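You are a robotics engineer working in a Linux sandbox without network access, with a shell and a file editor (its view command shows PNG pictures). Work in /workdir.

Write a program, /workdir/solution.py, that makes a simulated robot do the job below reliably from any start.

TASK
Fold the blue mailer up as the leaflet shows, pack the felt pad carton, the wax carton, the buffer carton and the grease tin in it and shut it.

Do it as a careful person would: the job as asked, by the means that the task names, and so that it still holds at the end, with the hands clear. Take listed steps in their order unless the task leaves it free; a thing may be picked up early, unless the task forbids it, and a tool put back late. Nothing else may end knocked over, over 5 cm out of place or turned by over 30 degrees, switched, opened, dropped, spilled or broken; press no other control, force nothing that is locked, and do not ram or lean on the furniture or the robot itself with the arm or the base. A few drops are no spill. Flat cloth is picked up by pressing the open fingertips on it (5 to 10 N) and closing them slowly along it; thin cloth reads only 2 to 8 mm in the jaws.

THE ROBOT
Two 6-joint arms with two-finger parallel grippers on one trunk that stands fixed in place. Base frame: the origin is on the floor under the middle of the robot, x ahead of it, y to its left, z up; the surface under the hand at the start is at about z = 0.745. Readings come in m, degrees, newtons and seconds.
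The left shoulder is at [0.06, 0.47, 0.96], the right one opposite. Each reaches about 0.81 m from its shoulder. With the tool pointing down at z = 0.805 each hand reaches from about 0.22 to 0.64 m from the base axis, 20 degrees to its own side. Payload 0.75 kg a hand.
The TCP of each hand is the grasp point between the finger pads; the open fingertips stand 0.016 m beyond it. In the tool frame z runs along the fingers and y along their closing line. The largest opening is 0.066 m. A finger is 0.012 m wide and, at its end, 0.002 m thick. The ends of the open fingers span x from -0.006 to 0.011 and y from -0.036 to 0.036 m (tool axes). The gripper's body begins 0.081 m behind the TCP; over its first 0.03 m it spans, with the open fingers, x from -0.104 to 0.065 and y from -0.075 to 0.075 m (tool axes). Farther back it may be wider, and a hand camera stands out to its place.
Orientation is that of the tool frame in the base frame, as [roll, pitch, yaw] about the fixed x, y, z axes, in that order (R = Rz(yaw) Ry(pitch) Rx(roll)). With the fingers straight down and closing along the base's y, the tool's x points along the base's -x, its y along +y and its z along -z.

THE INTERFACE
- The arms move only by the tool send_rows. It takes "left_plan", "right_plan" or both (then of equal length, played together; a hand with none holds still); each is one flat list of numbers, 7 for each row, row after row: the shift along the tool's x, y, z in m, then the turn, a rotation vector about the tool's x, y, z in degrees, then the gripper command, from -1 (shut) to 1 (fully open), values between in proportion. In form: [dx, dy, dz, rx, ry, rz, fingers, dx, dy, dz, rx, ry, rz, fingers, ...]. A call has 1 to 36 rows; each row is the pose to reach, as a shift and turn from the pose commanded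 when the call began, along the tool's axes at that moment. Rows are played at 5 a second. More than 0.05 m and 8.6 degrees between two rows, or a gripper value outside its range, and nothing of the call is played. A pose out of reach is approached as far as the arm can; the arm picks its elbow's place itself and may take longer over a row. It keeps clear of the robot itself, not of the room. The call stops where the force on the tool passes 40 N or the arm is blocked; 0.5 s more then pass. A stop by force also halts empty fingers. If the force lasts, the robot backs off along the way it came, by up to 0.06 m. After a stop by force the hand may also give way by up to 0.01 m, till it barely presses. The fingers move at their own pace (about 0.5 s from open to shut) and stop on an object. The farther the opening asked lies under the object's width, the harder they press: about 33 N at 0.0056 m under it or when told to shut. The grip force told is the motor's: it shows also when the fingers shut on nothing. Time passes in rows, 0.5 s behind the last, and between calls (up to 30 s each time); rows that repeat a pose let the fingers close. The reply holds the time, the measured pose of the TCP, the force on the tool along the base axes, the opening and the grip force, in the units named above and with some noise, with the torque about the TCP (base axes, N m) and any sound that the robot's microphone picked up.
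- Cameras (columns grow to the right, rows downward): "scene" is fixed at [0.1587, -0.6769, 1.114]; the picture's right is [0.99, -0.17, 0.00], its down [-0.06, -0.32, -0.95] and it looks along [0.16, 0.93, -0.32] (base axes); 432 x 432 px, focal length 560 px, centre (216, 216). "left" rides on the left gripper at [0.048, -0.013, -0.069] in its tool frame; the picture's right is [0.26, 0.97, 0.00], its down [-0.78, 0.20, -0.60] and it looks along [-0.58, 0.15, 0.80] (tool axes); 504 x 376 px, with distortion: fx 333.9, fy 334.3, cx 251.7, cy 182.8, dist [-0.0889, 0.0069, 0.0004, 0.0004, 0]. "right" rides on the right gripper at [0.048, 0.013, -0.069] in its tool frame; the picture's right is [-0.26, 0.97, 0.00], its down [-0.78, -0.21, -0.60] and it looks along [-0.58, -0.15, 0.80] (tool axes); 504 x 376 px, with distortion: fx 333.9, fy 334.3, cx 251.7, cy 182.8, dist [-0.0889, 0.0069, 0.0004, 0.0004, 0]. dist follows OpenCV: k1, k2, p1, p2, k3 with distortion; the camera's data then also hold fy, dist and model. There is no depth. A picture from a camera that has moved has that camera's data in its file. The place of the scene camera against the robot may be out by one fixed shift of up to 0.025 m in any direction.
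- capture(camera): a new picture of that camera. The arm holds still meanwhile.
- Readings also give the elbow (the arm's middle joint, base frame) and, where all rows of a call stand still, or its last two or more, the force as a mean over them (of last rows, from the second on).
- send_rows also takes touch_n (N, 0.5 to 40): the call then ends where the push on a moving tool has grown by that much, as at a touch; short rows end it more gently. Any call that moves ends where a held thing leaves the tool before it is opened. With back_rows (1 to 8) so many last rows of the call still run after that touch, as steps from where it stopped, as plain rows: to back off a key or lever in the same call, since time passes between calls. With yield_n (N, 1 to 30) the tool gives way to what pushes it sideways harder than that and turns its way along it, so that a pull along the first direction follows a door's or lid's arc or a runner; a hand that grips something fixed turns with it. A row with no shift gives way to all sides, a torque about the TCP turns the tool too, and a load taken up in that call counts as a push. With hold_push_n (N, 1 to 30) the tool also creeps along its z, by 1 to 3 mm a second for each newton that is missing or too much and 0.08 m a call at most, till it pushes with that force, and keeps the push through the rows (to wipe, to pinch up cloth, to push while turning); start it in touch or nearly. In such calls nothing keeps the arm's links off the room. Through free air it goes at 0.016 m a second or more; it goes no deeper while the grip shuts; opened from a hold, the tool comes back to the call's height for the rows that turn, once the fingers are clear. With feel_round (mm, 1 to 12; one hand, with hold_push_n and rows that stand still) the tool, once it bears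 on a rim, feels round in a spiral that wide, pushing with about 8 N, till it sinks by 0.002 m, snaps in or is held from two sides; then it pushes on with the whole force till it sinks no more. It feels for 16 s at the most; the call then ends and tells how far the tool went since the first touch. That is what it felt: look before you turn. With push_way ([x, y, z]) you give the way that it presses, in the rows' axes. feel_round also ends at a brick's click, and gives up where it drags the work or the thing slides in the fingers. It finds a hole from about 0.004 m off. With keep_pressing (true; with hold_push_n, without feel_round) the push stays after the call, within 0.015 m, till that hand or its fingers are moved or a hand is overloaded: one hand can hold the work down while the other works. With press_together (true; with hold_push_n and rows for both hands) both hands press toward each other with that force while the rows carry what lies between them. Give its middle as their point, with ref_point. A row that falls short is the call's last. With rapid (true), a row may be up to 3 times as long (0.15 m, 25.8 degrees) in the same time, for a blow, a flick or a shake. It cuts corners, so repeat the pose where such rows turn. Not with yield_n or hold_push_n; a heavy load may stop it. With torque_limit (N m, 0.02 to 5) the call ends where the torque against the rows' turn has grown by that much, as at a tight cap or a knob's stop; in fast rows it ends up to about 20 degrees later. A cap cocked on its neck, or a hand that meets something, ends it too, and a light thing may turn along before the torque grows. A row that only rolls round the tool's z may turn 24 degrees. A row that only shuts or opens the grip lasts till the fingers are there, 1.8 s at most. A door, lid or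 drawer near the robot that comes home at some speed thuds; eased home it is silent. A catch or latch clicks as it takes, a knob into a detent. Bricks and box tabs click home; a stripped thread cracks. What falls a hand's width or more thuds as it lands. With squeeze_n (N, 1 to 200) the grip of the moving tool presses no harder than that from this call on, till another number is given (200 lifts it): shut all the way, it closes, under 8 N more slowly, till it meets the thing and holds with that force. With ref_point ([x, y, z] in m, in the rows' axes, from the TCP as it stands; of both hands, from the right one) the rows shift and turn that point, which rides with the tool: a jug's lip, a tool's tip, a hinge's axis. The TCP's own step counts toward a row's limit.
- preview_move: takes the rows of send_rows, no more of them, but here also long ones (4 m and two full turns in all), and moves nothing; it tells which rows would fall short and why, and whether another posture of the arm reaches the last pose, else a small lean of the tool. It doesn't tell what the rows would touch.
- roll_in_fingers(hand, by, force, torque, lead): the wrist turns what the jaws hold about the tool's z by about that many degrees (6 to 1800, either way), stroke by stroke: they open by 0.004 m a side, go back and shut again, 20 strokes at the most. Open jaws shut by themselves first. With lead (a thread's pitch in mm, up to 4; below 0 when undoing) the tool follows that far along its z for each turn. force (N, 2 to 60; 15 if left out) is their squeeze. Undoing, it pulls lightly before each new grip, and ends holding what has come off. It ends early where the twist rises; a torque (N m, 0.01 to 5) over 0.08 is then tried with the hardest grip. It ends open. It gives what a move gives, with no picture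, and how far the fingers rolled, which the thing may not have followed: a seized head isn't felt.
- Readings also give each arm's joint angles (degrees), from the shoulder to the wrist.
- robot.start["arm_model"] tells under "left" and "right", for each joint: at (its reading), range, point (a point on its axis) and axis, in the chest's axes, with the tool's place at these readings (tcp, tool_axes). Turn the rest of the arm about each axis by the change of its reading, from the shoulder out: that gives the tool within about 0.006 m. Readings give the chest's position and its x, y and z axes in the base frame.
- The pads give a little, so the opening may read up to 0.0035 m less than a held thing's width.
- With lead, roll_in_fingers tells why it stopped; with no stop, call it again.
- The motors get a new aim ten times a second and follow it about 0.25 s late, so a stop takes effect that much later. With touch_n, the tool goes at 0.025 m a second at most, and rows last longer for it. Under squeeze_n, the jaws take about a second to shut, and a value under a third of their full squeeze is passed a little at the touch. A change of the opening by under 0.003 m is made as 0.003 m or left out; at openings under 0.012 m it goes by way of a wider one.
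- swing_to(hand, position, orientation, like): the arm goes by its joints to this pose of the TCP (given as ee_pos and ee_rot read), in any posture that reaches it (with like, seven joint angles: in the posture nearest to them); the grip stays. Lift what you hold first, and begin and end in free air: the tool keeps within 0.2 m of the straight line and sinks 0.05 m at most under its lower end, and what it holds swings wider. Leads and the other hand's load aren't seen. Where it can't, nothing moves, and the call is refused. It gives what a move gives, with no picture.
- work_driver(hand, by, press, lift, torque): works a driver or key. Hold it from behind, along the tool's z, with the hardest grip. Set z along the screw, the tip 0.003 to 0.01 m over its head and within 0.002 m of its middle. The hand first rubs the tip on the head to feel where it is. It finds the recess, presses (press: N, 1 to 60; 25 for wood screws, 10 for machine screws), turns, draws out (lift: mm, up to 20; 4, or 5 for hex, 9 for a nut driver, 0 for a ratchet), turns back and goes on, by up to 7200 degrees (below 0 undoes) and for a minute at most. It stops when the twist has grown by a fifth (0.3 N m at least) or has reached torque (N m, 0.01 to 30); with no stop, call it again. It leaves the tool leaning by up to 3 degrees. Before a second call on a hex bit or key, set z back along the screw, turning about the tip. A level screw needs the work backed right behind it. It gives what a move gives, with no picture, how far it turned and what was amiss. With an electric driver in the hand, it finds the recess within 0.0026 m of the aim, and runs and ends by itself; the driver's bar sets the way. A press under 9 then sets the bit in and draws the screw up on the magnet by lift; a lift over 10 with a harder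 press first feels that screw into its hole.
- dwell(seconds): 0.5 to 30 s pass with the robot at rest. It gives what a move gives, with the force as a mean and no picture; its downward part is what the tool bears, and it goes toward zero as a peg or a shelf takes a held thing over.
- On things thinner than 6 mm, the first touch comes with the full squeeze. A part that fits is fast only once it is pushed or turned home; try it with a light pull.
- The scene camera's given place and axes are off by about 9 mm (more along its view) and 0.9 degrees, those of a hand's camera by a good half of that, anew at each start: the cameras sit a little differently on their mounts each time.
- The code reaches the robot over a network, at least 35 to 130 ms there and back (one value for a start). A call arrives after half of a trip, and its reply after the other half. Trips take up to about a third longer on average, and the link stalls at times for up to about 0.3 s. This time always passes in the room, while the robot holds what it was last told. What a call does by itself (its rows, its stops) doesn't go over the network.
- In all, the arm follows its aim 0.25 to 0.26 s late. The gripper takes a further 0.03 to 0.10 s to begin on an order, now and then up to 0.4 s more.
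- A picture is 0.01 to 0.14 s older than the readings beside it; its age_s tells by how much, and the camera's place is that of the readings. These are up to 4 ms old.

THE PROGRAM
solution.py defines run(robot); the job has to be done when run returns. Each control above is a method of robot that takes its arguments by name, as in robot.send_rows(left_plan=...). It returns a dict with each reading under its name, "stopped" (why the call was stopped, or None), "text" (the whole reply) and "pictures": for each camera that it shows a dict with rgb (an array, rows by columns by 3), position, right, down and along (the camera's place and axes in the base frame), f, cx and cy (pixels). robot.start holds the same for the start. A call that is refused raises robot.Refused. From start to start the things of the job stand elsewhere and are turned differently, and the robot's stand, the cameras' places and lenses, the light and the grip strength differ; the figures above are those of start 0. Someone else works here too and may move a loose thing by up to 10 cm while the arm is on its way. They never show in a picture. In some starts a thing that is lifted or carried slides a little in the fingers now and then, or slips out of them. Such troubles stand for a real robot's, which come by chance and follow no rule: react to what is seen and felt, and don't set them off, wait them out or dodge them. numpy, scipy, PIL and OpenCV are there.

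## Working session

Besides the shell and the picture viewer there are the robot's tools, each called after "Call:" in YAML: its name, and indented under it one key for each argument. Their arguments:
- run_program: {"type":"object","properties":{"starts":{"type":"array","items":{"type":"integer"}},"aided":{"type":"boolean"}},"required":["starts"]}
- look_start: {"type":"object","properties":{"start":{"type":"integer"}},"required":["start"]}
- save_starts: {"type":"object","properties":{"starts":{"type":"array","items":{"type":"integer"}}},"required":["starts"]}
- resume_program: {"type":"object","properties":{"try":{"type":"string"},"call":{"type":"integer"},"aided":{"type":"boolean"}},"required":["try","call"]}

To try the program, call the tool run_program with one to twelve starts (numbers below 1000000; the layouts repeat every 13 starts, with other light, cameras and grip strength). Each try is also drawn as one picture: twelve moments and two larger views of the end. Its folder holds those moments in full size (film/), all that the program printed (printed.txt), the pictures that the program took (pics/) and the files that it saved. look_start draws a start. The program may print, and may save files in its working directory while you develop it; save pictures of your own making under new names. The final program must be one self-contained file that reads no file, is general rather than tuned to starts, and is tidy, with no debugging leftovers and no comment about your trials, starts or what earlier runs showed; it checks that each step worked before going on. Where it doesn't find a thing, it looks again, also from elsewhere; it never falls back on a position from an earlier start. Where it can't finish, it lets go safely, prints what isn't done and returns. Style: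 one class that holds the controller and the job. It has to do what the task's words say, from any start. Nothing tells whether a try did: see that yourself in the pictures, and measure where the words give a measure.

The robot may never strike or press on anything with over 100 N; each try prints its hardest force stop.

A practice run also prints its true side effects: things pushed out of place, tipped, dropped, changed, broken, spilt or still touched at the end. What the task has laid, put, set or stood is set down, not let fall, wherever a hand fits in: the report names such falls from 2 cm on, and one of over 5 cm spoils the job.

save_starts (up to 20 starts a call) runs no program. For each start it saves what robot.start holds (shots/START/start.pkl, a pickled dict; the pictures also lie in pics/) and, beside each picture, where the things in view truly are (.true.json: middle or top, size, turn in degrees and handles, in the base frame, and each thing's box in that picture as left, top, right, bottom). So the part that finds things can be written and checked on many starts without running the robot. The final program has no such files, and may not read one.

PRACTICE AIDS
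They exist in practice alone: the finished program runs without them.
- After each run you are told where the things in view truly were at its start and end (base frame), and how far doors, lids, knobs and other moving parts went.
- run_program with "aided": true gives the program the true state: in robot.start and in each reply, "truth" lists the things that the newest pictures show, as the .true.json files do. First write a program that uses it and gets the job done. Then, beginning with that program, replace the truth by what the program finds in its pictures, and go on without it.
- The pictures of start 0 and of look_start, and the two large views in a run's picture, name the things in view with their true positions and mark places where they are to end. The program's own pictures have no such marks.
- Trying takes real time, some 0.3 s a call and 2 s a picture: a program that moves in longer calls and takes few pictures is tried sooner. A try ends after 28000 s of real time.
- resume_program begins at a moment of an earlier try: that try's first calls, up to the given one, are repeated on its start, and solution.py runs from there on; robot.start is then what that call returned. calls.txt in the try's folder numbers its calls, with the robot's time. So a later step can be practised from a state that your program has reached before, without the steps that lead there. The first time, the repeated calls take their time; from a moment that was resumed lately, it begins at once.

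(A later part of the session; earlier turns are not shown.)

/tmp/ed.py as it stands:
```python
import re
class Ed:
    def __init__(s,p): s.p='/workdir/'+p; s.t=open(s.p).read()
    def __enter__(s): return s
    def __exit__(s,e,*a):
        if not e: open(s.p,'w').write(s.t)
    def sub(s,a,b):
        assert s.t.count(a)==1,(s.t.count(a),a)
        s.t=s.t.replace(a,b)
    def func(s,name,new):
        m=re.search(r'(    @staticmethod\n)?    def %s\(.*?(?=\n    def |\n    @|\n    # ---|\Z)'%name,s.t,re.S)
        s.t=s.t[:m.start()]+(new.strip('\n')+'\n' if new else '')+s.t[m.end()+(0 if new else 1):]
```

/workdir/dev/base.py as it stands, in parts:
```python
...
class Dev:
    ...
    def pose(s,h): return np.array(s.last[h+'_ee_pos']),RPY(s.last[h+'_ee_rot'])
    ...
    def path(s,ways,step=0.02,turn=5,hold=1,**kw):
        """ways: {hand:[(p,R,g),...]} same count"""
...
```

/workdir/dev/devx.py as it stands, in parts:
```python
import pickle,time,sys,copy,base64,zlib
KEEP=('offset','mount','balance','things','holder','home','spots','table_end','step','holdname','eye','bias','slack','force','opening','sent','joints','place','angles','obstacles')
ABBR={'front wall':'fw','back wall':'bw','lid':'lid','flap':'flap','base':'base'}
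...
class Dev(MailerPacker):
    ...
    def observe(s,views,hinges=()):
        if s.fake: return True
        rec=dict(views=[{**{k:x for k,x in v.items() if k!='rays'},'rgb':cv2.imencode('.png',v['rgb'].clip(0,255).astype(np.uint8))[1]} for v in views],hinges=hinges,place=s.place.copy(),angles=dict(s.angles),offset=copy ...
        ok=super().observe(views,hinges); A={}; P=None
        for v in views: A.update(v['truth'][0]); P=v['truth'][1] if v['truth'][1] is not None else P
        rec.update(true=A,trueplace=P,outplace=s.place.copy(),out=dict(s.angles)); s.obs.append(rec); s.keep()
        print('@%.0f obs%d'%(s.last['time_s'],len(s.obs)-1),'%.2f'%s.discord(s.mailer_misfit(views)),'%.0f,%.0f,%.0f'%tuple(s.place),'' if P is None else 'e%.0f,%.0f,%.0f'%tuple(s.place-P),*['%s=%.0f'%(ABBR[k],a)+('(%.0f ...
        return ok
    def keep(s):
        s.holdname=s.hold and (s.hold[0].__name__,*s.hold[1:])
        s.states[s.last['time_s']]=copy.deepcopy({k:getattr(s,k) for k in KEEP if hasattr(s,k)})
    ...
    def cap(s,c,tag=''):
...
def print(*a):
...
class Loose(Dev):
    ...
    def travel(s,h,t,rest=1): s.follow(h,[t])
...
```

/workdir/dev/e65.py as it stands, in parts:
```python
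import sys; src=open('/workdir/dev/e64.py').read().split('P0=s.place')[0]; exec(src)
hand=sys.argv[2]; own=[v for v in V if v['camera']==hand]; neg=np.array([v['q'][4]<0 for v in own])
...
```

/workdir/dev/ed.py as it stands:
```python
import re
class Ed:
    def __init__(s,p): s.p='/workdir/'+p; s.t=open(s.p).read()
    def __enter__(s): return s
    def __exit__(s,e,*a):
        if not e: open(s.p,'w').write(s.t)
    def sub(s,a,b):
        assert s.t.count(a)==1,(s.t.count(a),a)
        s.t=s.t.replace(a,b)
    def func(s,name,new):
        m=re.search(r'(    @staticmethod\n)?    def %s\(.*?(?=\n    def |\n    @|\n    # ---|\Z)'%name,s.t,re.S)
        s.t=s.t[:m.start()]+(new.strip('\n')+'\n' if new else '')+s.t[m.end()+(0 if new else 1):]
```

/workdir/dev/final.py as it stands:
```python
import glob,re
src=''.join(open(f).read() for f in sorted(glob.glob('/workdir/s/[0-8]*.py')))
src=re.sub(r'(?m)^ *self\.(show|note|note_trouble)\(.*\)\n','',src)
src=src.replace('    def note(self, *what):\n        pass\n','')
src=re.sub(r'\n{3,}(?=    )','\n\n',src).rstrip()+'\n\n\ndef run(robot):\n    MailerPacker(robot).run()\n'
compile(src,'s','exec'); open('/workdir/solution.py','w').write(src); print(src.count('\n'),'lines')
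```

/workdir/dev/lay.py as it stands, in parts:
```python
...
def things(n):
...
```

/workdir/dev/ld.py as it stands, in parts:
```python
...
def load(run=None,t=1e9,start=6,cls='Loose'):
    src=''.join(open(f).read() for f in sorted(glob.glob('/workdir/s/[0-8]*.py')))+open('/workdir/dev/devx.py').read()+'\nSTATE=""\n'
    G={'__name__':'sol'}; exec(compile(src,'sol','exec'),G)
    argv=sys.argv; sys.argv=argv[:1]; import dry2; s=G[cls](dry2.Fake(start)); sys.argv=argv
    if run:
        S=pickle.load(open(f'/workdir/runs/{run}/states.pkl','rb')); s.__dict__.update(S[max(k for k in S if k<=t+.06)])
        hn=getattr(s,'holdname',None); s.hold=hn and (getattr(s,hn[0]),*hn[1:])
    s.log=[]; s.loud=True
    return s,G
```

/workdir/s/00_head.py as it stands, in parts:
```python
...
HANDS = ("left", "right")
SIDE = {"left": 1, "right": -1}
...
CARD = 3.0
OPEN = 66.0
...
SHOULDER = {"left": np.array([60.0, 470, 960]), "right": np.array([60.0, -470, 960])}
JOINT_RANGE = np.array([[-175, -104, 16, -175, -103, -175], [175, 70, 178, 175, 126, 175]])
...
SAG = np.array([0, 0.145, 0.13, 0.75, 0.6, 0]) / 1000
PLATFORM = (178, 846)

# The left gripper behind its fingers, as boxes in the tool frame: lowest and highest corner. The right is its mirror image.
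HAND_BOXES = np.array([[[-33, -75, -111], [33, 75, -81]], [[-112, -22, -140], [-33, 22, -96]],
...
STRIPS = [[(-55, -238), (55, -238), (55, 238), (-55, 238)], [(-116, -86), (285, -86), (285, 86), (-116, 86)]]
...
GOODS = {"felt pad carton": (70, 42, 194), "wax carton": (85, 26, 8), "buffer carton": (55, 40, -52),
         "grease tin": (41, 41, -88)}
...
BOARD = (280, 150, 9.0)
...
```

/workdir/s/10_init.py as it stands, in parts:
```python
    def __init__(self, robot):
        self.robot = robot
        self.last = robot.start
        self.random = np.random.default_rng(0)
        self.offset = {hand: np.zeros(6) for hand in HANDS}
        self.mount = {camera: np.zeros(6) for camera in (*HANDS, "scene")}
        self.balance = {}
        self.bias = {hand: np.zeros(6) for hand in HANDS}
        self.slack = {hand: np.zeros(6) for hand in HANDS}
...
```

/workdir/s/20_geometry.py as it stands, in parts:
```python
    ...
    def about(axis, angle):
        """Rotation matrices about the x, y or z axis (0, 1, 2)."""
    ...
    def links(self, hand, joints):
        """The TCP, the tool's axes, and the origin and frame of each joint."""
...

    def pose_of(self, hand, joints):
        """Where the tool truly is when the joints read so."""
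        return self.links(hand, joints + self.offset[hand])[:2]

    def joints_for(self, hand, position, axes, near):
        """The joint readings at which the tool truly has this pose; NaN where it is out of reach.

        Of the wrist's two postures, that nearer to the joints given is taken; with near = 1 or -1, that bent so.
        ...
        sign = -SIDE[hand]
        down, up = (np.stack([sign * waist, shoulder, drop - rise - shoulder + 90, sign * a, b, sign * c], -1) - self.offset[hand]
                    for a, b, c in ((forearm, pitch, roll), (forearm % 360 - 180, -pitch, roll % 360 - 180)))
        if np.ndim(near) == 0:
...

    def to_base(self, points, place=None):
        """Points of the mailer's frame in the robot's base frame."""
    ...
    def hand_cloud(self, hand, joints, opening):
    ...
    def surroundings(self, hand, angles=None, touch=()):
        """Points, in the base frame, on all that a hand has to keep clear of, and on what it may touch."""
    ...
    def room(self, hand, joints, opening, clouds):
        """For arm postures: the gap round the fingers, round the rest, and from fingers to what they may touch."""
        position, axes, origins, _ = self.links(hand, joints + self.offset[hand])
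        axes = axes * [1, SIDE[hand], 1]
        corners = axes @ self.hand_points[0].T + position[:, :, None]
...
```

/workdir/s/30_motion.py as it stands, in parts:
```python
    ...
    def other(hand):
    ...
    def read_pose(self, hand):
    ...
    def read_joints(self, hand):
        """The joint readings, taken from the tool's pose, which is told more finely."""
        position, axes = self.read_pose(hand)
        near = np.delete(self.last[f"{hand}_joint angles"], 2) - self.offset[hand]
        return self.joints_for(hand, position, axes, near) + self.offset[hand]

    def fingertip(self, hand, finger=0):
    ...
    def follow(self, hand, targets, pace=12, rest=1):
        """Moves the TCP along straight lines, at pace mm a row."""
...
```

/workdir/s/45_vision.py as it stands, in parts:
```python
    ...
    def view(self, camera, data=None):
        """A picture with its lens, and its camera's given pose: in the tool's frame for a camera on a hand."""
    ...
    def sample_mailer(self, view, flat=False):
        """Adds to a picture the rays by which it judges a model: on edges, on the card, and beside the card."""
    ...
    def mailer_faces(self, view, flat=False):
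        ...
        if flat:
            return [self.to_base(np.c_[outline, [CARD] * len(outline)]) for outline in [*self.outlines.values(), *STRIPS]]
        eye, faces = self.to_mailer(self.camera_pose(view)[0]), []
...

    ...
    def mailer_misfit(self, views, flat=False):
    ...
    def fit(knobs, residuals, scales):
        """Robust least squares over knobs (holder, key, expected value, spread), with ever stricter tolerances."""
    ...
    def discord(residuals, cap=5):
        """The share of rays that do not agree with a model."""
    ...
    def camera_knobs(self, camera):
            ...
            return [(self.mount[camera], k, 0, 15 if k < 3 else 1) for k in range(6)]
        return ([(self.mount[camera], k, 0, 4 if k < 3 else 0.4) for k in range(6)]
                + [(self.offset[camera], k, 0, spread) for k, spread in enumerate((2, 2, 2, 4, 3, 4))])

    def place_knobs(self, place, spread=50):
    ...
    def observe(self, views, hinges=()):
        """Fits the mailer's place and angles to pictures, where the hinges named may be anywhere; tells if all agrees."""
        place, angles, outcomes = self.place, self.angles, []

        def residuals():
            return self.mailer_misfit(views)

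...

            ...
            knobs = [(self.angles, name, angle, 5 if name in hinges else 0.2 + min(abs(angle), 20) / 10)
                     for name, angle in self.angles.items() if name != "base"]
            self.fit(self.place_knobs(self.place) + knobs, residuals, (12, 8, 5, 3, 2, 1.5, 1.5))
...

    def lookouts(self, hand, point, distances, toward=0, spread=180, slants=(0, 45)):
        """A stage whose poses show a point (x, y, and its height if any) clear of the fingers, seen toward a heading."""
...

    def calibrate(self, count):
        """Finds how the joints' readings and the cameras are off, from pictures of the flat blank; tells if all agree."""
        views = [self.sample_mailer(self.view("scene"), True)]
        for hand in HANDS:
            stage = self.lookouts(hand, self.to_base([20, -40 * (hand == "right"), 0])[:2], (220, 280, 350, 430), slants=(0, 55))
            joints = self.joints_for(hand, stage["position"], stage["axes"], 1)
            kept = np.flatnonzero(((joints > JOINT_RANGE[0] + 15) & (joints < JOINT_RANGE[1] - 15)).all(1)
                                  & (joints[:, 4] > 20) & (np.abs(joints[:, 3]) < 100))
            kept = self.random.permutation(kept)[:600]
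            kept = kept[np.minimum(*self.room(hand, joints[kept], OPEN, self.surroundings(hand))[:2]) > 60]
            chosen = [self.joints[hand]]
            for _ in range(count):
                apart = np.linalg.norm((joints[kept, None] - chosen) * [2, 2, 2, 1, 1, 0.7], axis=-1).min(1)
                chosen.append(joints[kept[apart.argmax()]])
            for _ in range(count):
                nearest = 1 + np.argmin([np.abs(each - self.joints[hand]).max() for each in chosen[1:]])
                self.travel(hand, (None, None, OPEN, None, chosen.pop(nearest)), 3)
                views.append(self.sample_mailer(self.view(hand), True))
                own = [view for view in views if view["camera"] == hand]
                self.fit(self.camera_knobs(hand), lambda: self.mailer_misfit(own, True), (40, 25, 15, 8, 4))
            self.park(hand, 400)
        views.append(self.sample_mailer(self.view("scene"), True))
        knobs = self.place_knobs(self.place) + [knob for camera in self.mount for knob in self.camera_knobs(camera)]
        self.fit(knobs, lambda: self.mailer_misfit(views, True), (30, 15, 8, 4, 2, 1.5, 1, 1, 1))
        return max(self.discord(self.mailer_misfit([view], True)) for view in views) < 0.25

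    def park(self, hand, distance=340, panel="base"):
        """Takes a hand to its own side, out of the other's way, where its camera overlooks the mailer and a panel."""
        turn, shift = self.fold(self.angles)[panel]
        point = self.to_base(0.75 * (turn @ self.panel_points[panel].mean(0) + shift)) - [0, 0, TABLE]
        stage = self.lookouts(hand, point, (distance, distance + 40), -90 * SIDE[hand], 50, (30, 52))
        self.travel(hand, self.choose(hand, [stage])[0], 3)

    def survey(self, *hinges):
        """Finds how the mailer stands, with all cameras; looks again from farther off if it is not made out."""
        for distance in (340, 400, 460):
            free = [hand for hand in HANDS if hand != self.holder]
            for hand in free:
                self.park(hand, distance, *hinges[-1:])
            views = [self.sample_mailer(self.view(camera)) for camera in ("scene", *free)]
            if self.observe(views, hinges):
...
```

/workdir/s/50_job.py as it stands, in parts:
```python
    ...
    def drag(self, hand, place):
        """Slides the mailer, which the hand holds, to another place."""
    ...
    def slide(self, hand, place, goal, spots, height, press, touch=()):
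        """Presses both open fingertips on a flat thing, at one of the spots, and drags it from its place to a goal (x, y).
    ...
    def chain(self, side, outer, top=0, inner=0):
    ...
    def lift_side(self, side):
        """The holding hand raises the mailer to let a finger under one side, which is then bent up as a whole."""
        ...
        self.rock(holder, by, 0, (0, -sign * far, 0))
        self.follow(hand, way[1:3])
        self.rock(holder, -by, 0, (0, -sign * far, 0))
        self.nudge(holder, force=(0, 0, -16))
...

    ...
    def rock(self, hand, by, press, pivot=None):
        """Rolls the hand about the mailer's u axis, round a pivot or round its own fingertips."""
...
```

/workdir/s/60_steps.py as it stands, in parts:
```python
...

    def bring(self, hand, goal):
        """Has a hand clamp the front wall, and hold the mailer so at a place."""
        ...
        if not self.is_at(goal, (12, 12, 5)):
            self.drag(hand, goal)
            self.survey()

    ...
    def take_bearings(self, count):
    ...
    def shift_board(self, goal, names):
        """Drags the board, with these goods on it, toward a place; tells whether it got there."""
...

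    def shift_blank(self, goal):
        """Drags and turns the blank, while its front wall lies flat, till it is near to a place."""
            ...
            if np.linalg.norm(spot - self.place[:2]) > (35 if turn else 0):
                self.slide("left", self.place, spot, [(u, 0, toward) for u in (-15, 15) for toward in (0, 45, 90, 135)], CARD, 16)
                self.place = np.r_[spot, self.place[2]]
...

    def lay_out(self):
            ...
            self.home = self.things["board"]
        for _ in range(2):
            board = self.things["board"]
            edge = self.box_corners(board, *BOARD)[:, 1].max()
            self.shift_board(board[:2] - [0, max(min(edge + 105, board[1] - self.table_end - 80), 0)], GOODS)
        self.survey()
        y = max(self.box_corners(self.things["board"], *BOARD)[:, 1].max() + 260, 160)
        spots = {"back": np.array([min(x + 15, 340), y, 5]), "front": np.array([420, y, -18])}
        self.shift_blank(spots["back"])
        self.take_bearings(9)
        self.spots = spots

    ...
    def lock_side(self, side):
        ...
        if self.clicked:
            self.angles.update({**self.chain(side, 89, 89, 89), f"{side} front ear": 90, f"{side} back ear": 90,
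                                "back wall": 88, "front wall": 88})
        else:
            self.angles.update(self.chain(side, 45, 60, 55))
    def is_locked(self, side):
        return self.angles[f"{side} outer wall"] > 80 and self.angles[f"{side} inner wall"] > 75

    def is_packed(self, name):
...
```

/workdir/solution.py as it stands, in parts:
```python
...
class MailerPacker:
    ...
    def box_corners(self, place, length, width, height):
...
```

```bash
cd /workdir && cat > /tmp/p.py <<'EOF'
import sys; sys.path.insert(0,'/workdir/dev')
from ed import Ed
with Ed('s/10_init.py') as e:
    e.sub('''        self.mount = {camera''','''        self.stand = {hand: np.zeros(5) for hand in HANDS}
        self.bearings = []
        self.locked = set()
        self.mount = {camera''')
with Ed('s/20_geometry.py') as e:
    e.sub('''    def pose_of(self, hand, joints):
        """Where the tool truly is when the joints read so."""
        return self.links(hand, joints + self.offset[hand])[:2]

    def joints_for(self, hand, position, axes, near):
        """The joint readings at which the tool truly has this pose; NaN where it is out of reach.
''','''    def stance(self, hand):
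        """The turn and shift by which an arm as a whole stands off its nominal place."""
        turn = self.about(0, self.stand[hand][3]) @ self.about(1, self.stand[hand][4])
        return turn, SHOULDER[hand] - turn @ SHOULDER[hand] + self.stand[hand][:3]

    def pose_of(self, hand, joints):
        """Where the tool truly is when the joints read so."""
        turn, shift = self.stance(hand)
        position, axes = self.links(hand, joints + self.offset[hand])[:2]
        return position @ turn.T + shift, turn @ axes

    def joints_for(self, hand, position, axes, near):
        """The joint readings at which the tool truly has this pose."""
        turn, shift = self.stance(hand)
        return self.solve(hand, (position - shift) @ turn, turn.T @ axes, near) - self.offset[hand]

    def solve(self, hand, position, axes, near):
        """The joint angles for a tool pose; NaN where it is out of reach.
''')
    e.sub("sign * a, b, sign * c], -1) - self.offset[hand]\n","sign * a, b, sign * c], -1)\n")
    e.sub('''        position, axes, origins, _ = self.links(hand, joints + self.offset[hand])
''','''        (position, axes), origins = self.pose_of(hand, joints), self.links(hand, joints)[2]
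''')
with Ed('s/30_motion.py') as e:
    e.sub('''        position, axes = self.read_pose(hand)
        near = np.delete(self.last[f"{hand}_joint angles"], 2) - self.offset[hand]
        return self.joints_for(hand, position, axes, near) + self.offset[hand]
''','''        return self.solve(hand, *self.read_pose(hand), np.delete(self.last[f"{hand}_joint angles"], 2))
''')
with Ed('s/45_vision.py') as e:
    e.sub('''            return [self.to_base(np.c_[outline, [CARD] * len(outline)]) for outline in [*self.outlines.values(), *STRIPS]]''',
'''            return [self.to_base(np.c_[outline, [CARD] * len(outline)], view.get("place"))
                    for outline in [*self.outlines.values(), *STRIPS]]''')
    e.sub('''        return ([(self.mount[camera], k, 0, 4 if k < 3 else 0.4) for k in range(6)]
                + [(self.offset[camera], k, 0, spread) for k, spread in enumerate((2, 2, 2, 4, 3, 4))])''',
'''        return [(holder[camera], k, 0, spread) for holder, spreads in (
            (self.mount, (6, 5, 7, 0.5, 0.5, 0.5)), (self.offset, (2, 1, 1, 4, 3, 4)), (self.stand, (1.5, 1.5, 1.5, 0.5, 0.5)))
            for k, spread in enumerate(spreads)]''')
    e.sub('''for name, angle in self.angles.items() if name != "base"]''','''for name, angle in self.angles.items() if name != "base" and name not in self.locked]''')
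    e.sub('''        place, angles, outcomes = self.place, self.angles, []
''','''        place, angles, outcomes = self.place, self.angles, []
        hinges = [name for name in hinges if name not in self.locked]
''')
    e.func('calibrate','''    def calibrate(self, count):
        """Finds how the arms and the cameras are off, from pictures of the flat blank; tells if all agree."""
        place = self.place = self.place.copy()
        views, earlier = [], [view for _, views in self.bearings for view in views]

        def take(camera):
            views.append({**self.sample_mailer(self.view(camera), True), "place": place})

        take("scene")
        for hand in HANDS:
            stage = self.lookouts(hand, self.to_base([20, -40 * (hand == "right"), 0])[:2], (220, 280, 350, 430), slants=(0, 55))
            joints = np.vstack([self.joints_for(hand, stage["position"], stage["axes"], wrist)
                                for wrist in ((1, -1) if earlier else (1,))])
            joints = joints[((joints > JOINT_RANGE[0] + 15) & (joints < JOINT_RANGE[1] - 15)).all(1)
                            & (np.abs(joints[:, 4]) > 20) & (np.abs(joints[:, 3]) < 125)]
            joints = self.random.permutation(joints)[:800]
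            joints = joints[np.minimum(*self.room(hand, joints, OPEN, self.surroundings(hand))[:2]) > 60]
            chosen = [view["joints"] for view in earlier if view["camera"] == hand] + [self.joints[hand]]
            for _ in range(count):
                apart = np.linalg.norm((joints[:, None] - chosen) * [2, 2, 2, 0.7, 1, 0.7], axis=-1).min(1)
                chosen.append(joints[apart.argmax()])
            chosen = chosen[-count:]
            while chosen:
                nearest = np.argmin([np.abs(each - self.joints[hand]).max() + 200 * (each[4] * self.joints[hand][4] < 0)
                                     for each in chosen])
                self.travel(hand, (None, None, OPEN, None, chosen.pop(nearest)), 3)
                take(hand)
                own = [view for view in earlier + views if view["camera"] == hand]
                self.fit(self.camera_knobs(hand), lambda: self.mailer_misfit(own, True), (40, 20, 10, 4))
            self.park(hand, 400)
        take("scene")
        knobs = [knob for spot, _ in [*self.bearings, (place, views)] for knob in self.place_knobs(spot)]
        knobs += [knob for camera in self.mount for knob in self.camera_knobs(camera)]
        self.fit(knobs, lambda: self.mailer_misfit(earlier + views, True), (30, 15, 8, 4, 2, 1.5, 1, 1))
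        self.place = place.copy()
        self.note_bearings(earlier + views)
        if max(self.discord(self.mailer_misfit([view], True)) for view in views) > 0.25:
            return False
        self.bearings.append((place, views))
        return True
''')
with Ed('s/60_steps.py') as e:
    e.sub("self.take_bearings(9)","self.take_bearings(7)")
    e.sub('''            self.angles.update({**self.chain(side, 89, 89, 89), f"{side} front ear": 90, f"{side} back ear": 90,
                                "back wall": 88, "front wall": 88})
''','''            locked = {**self.chain(side, 89.5, 81, 99), f"{side} front ear": 89.5, f"{side} back ear": 89.5}
            self.angles.update({**locked, "back wall": 88, "front wall": 88})
            self.locked.update(locked)
''')
    e.sub('''        return self.angles[f"{side} outer wall"] > 80 and self.angles[f"{side} inner wall"] > 75
''','''        return f"{side} inner wall" in self.locked
''')
with Ed('dev/devx.py') as e:
    e.sub("KEEP=('offset',","KEEP=('stand','locked','offset',")
    e.sub("offset=copy.deepcopy(s.offset),","offset=copy.deepcopy(s.offset),stand=copy.deepcopy(s.stand),")
    e.sub("    def keep(s):","""    def note_bearings(s,V):
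        if s.fake: return
        print('@%.0f cal'%s.last['time_s'],*['%s%.0f'%(v['camera'][0]+('-' if v['joints'] is not None and v['joints'][4]<0 else ''),100*s.discord(s.mailer_misfit([v],True))) for v in V],*[s.stand[h].round(1) for h in HANDS])
    def keep(s):""")
EOF
python3 /tmp/p.py; sed -i 's/(show|note|note_trouble)/(show|note|note_trouble|note_bearings)/' dev/final.py; grep -n "80\b" s/50_job.py | grep -i "angles\[" ; grep -B3 -A3 TROUBLE runs/110_start1/trace.txt runs/110_start5/trace.txt -h | grep -v "^   at\|^--" | cut -c1-150 | head -24
```

```text
205:        self.angles[name] = 80
237:        far = 105 if self.angles[f"{holder} outer wall"] > 80 else 238
327:        turns = self.forking(sign * (self.angles[name] - 180), [0, 10], range(-50, 51, 10))
@338 obs7 0.09 338,161,5 e0,-1,1 bw=74? lbe=0 rbe=-10?
== 1 front wall up @338
front wall up: the left arm was stopped: stopped in row 4 (left hand): the force on the tool passed its limit at 40 N (the readings are from after the
   TROUBLE @351.8  M369,152,3 bw=70 lbe=-0 rbe=-10
@364 obs8 0.20 365,161,2 e-4,9,-1 fw=-0 lfe=22(1) rfe=0
@384 obs9 0.11 400,152,-13 e-1,-0,1 bw=67? lfe=20(1)
@406 obs12 0.14 419,154,-14 e-1,-2,0
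@424.6 pinch l -109,103,10 e 2,0,4 F 3,1,-1 w0.0  M411,155,-7
front wall up: the left hand did not get hold
   TROUBLE @424.6 
@437 obs13 0.11 410,152,-6 e-0,-0,1 fw=0 lfe=1? rfe=2
@457 obs14 0.13 427,153,-17 e-1,-0,1
@114 board [ 511. -223.   22.] end -362 boar[ 0. -2.] felt[-2.  3.] wax [-2.  3.] buff[-1.  3.] grea[-2. -2.]
@120 obs0 0.11 365,347,-5 e-7,1,0
blank laid out: the left arm was stopped: stopped in row 5 (left hand): the force on the tool passed its limit at 40 N (the readings are from after th
   TROUBLE @135.1  M358,175,1
@227 board [ 508. -222.   22.] end -362 boar[-3. -1.] felt[-12.  -5.] wax [-4.  2.] buff[-4.  2.] grea[-4.  0.]
@232 obs1 0.13 353,176,2 e-5,1,1
```

```bash
cd /workdir && python3 - <<'EOF'
import pickle,cv2,numpy as np
np.set_printoptions(suppress=True,precision=0,linewidth=200)
I=[]
for st,t0,t1 in ((5,128,135.2),(1,347,352)):
    c=pickle.load(open(f'runs/110_start{st}/caps.pkl','rb'))[0]; I.append(c['pic']['rgb'][...,::-1]); r=c['read']
    print(r['time_s'],{k:r[k] for k in r if k.startswith('left') and ('pos' in k or 'force' in k or 'joint' in k)})
    S=pickle.load(open(f'runs/110_start{st}/states.pkl','rb'))
    for t in S:
        if t0<t<t1: print('  ',t,S[t]['joints']['left'],S[t]['sent']['left'][0],S[t]['force']['left'],S[t]['joints']['right'])
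cv2.imwrite('/tmp/a.png',np.hstack(I))
EOF
awk '$2>128 && $2<136{printf "%s:%s:%s ",$1,$2,substr($4,1,3)}' runs/110_start5/calls.txt; awk '$2>345 && $2<352{printf "%s:%s:%s ",$1,$2,substr($4,1,3)}' runs/110_start1/calls.txt
```

```text
135.1 {'left_ee_pos': [0.4017, 0.1937, 0.8337], 'left_force': [8.5, -4.5, -1.7], 'left_finger_force': 0.1, 'left_joint angles': [26.6, 34.6, 0.0, 89.4, 29.8, 71.4, -138.8]}
   129.0 [   5.   40.  101.   28.   70. -154.] [396. 357. 751.] [  0.   0. -16.] [ 60.  40.  65.   6.  31. -99.]
   131.9 [  30.   40.   88.   38.   70. -132.] [378. 148. 818.] [0. 0. 0.] [ 60.  40.  65.   6.  31. -99.]
   135.1 [  27.   34.   89.   30.   72. -139.] [405. 192. 846.] [0. 0. 0.] [ 61.  39.  64.   5.  28. -99.]
351.8 {'left_ee_pos': [0.3504, 0.1505, 0.7637], 'left_force': [-3.6, 3.9, 2.9], 'left_finger_force': 0.2, 'left_joint angles': [47.8, 33.9, 0.0, 101.1, -0.3, 44.1, -127.5]}
   347.9 [  50.   30.  108.   -0.   42. -124.] [318. 157. 770.] [0. 0. 0.] [ 70.  28.  72.  -9.  57. -15.]
   349.0 [  50.   31.  108.   -0.   41. -124.] [311. 166. 749.] [  0.   0. -16.] [ 70.  28.  72.  -9.  57. -15.]
   351.8 [  48.   34.  101.   -0.   44. -127.] [352. 147. 769.] [0. 0. 0.] [ 70.  28.  72. -10.  57. -14.]
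64:129.0:sen 65:131.9:sen 66:133.3:sen 67:134.2:swi 68:135.1:swi 69:135.2:cap 183:346.7:sen 184:347.9:sen 185:349.0:sen 186:350.3:sen 187:351.1:swi 188:351.8:swi 189:351.9:cap 
```

View /tmp/a.png

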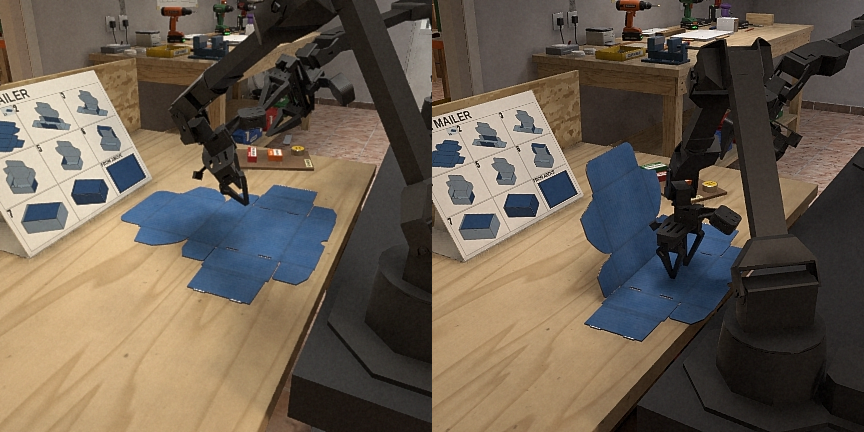

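```bash
cd /workdir && cat > /tmp/t.py <<'EOF'
import sys; sys.path.insert(0,'/workdir/dev')
from ld import *
from scipy.spatial import cKDTree
s,G=load('110_start5',131.9); R=s.hand_cloud('right',s.joints['right'],66)
for q in (s.joints['left'],np.array([26.6,34.6,89.4,29.8,71.4,-138.8])):
    o=s.links('left',q)[2]; print(s.pose_of('right',s.joints['right'])[0],'hand gap',cKDTree(R).query(s.hand_cloud('left',q,58))[0].min(),'wrist',cKDTree(R).query(o[3])[0])
EOF
python3 /tmp/t.py; python3 dev/obs.py 110_start1 1 "[8,9]" redo 2>&1 | tail -3 | cut -c1-200
```

```text
[376.7 118.5 935.9] hand gap 4.481288865684717 wrist 111.94440362121226
[376.7 118.5 935.9] hand gap 16.221062646109967 wrist 148.0578835793853
    run,n=int(sys.argv[1]),int(sys.argv[2]); O=loadobs(run,n); s=Dev(Fake(n%13)); ims=[]
          ~~~^^^^^^^^^^^^^
ValueError: invalid literal for int() with base 10: '110_start1'
```

View /tmp/a.png

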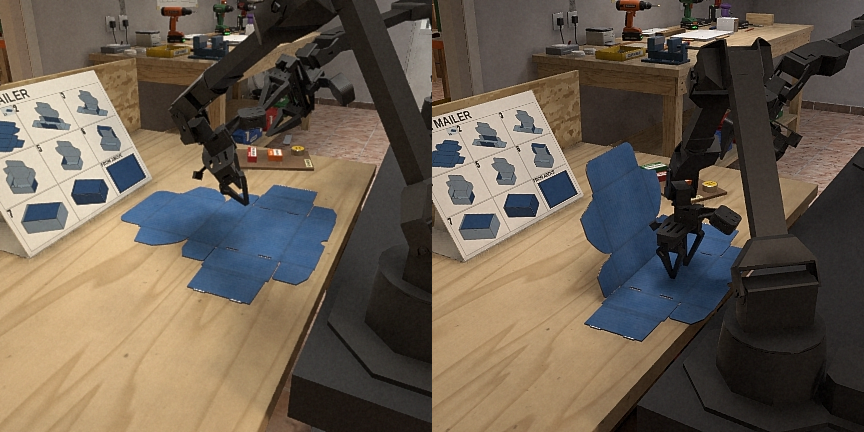

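```bash
cd /workdir && cat > /tmp/p.py <<'EOF'
import sys; sys.path.insert(0,'/workdir/dev')
from ed import Ed
with Ed('s/60_steps.py') as e:
    e.sub('''    def bring(self, hand, goal):''','''    def make_way(self, hand, goal):
        """Draws the other hand back if a hand is to move the mailer toward it."""
        nearer = SIDE[hand] * (self.place[1] - goal[1])
        if nearer > 30:
            self.park(self.other(hand), min(360 + nearer, 500))

    def bring(self, hand, goal):''')
    e.sub('''            self.drag(hand, goal)
''','''            self.make_way(hand, goal)
            self.drag(hand, goal)
''')
    e.sub('''                self.slide("left", self.place, spot, [(u''','''                self.make_way("left", spot)
                self.slide("left", self.place, spot, [(u''')
    e.sub('''        for _ in range(2):
            board = self.things["board"]
            edge = self.box_corners(board, *BOARD)[:, 1].max()
            self.shift_board(board[:2] - [0, max(min(edge + 105, board[1] - self.table_end - 80), 0)], GOODS)
        self.survey()
''','''        for _ in range(2):
            self.arrange_board(list(GOODS))
        self.survey()
''')
    e.sub('''    def shift_blank(self, goal):''','''    def arrange_board(self, names):
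        """Drags the board to the right, out of the mailer's way, and so near that these goods on it are in reach."""
        board = self.things["board"]
        edge = self.box_corners(board, *BOARD)[:, 1].max()
        aside = max(min(edge + 105, board[1] - self.table_end - 80), 0)
        x, y = (np.array([self.things[name][:2] for name in names]) - [0, aside] - SHOULDER["right"][:2]).T
        self.shift_board(board[:2] - [max((x - np.sqrt(REACH ** 2 - y ** 2)).max(), 0), aside], names)

    def shift_blank(self, goal):''')
with Ed('s/00_head.py') as e:
    e.sub("PLATFORM = (178, 846)\n","PLATFORM = (178, 846)\nREACH = 565\n")
with Ed('s/50_job.py') as e:
    e.sub('''        self.follow(hand, way[1:3])
        self.rock(holder, -by''','''        self.show(holder, 'raised')
        self.follow(hand, way[1:3])
        self.show(hand, 'under')
        self.rock(holder, -by''')
EOF
python3 /tmp/p.py; cat > dev/e66.py <<'EOF'
def exp(s):
    L={**s.chain('right',89.5,81,99),'right front ear':89.5,'right back ear':89.5}; s.angles.update(L); s.locked.update(L)
    sh=s.show
    def show(h,t=''): s.cap('scene'); s.cap('left'); sh(h,t)
    s.show=show; s.lift_side('left'); s.show('left','end')
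EOF
awk '$2>838 && $2<842{printf "%s:%s:%s ",$1,$2,substr($4,1,3)}' runs/110_start0/calls.txt;  python3 dev/obs.py 110 1 "[8,9]" redo 2>&1 | tail -3 | cut -c1-200
```

```text
459:839.5:sen 460:839.6:cap 461:839.7:cap [368. 154.   4.] [369. 152.   3.] 0.09
[400. 152. -13.] [401. 152. -14.] 0.10
```

View /tmp/a.png

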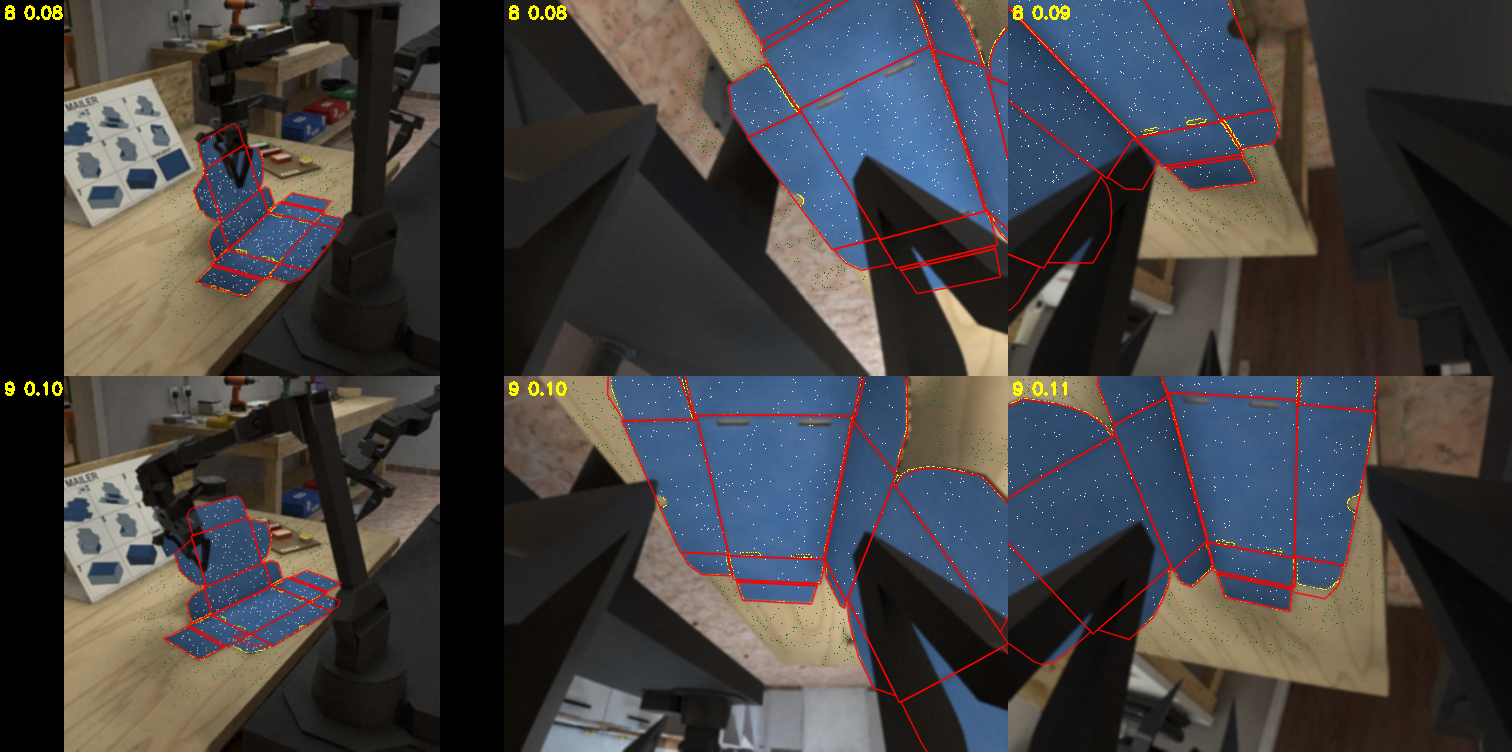

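```bash
cd /workdir && ls s dev && wc -l s/*.py && cat dev/j.sh dev/mk2.sh dev/sum.sh && cat dev/e66.py
```

```text
dev:
base.py
cam.py
ctl.py
devx.py
dry.py
dry2.py
e1.py
e10.py
e11.py
e12.py
e13.py
e14.py
e15.py
e16.py
e17.py
e18.py
e19.py
e2.py
e20.py
e21.py
e22.py
e23.py
e24.py
e25.py
e26.py
e27.py
e28.py
e29.py
e3.py
e30.py
e31.py
e32.py
e33.py
e34.py
e35.py
e36.py
e37.py
e38.py
e39.py
e4.py
e40.py
e41.py
e42.py
e43.py
e44.py
e45.py
e46.py
e47.py
e48.py
e49.py
e5.py
e50.py
e51.py
e6.py
e60.py
e61.py
e62.py
e63.py
e64.py
e65.py
e66.py
e7.py
e8.py
e9.py
ed.py
ej.py
errfit.py
final.py
g1.py
geo.py
j.sh
kin.py
lay.py
ld.py
mk.sh
mk2.sh
obs.py
old_job_101.py
old_job_66.py
old_job_74.py
old_job_92.py
old_job_98.py
old_job_T.py
old_job_fork.py
old_job_splint.py
outline.py
outline2.py
p.sh
pv.py
sheet.py
srch.py
sum.sh
sysid.py
true4.py
vis.py

s:
00_head.py
10_init.py
20_geometry.py
30_motion.py
40_plan.py
45_vision.py
47_goods.py
50_job.py
60_steps.py
   70 s/00_head.py
   33 s/10_init.py
  164 s/20_geometry.py
  122 s/30_motion.py
  129 s/40_plan.py
  263 s/45_vision.py
   87 s/47_goods.py
  468 s/50_job.py
  304 s/60_steps.py
 1640 total
#!/bin/bash
# j.sh LAST [RUN [CALL]] : job build up to step LAST; PRE = python lines run before the job; NODRY skips the dry run
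cd /workdir; (sed "s/    s.job(None,LAST)/    ${PRE:-pass}; s.job(${FIRST:-None},$1)/" dev/ej.py) > /tmp/ej.py; dev/mk2.sh /tmp/ej.py $2 $3 > /tmp/o.txt; tail -${N:-1} /tmp/o.txt | cut -c1-190
#!/bin/bash
# mk2.sh experiment.py [RUN [CALL]] -> solution.py (dev build, with the controller state of that moment inlined), then dry run
cd /workdir; cat s/[0-8]*.py dev/devx.py "$1" > solution.py
python3 - $2 $3 <<'P' >> solution.py
import sys,glob,pickle,base64,zlib,os
st=''
if len(sys.argv)>1:
    d=glob.glob(f'/workdir/runs/{sys.argv[1]}' if '_' in sys.argv[1] else f'/workdir/runs/{int(sys.argv[1]):03d}_*')[0]; L=[l.split() for l in open(d+'/calls.txt') if l.split()[0].isdigit()]
    c=sys.argv[2] if len(sys.argv)>2 else L[-1][0]; c=[l[0] for l in L if int(l[0])<=int(c) and l[-1]!='capture'][-1]; t=[float(l[1]) for l in L if l[0]==c][0]
    if os.path.exists(d+'/states.pkl'):
        S=pickle.load(open(d+'/states.pkl','rb')); t2=max(float(l[1]) for i,l in enumerate(L) if int(l[0])>=int(c) and all(m[-1]=='capture' for m in L[int(c):i+1])); k=max(x for x in S if x<=t+.06); st=base64.b64encode(zlib.compress(pickle.dumps(S[k]))).decode(); print('state at',k,'for',os.path.basename(d),'call',c,'time',t,file=sys.stderr)
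print(f'STATE={st!r}')
P
ulimit -v 5000000; python3 -u dev/dry2.py ${START:-4} $2 2>/tmp/err || grep -v "^ *[~^]*$" /tmp/err | tail -${TB:-3}
#!/bin/bash
# sum.sh RUN : step times and troubles of each try
for d in /workdir/runs/$1*; do echo "$(basename $d): $(grep '^== ' $d/trace.txt | awk '{printf "%s%s ",$2,$NF}')"; grep -v '^[@=]' $d/trace.txt | grep -v TROUBLE | cut -c1-${W:-150} | head -${H:-12}; done
def exp(s):
    L={**s.chain('right',89.5,81,99),'right front ear':89.5,'right back ear':89.5}; s.angles.update(L); s.locked.update(L)
    sh=s.show
    def show(h,t=''): s.cap('scene'); s.cap('left'); sh(h,t)
    s.show=show; s.lift_side('left'); s.show('left','end')
```

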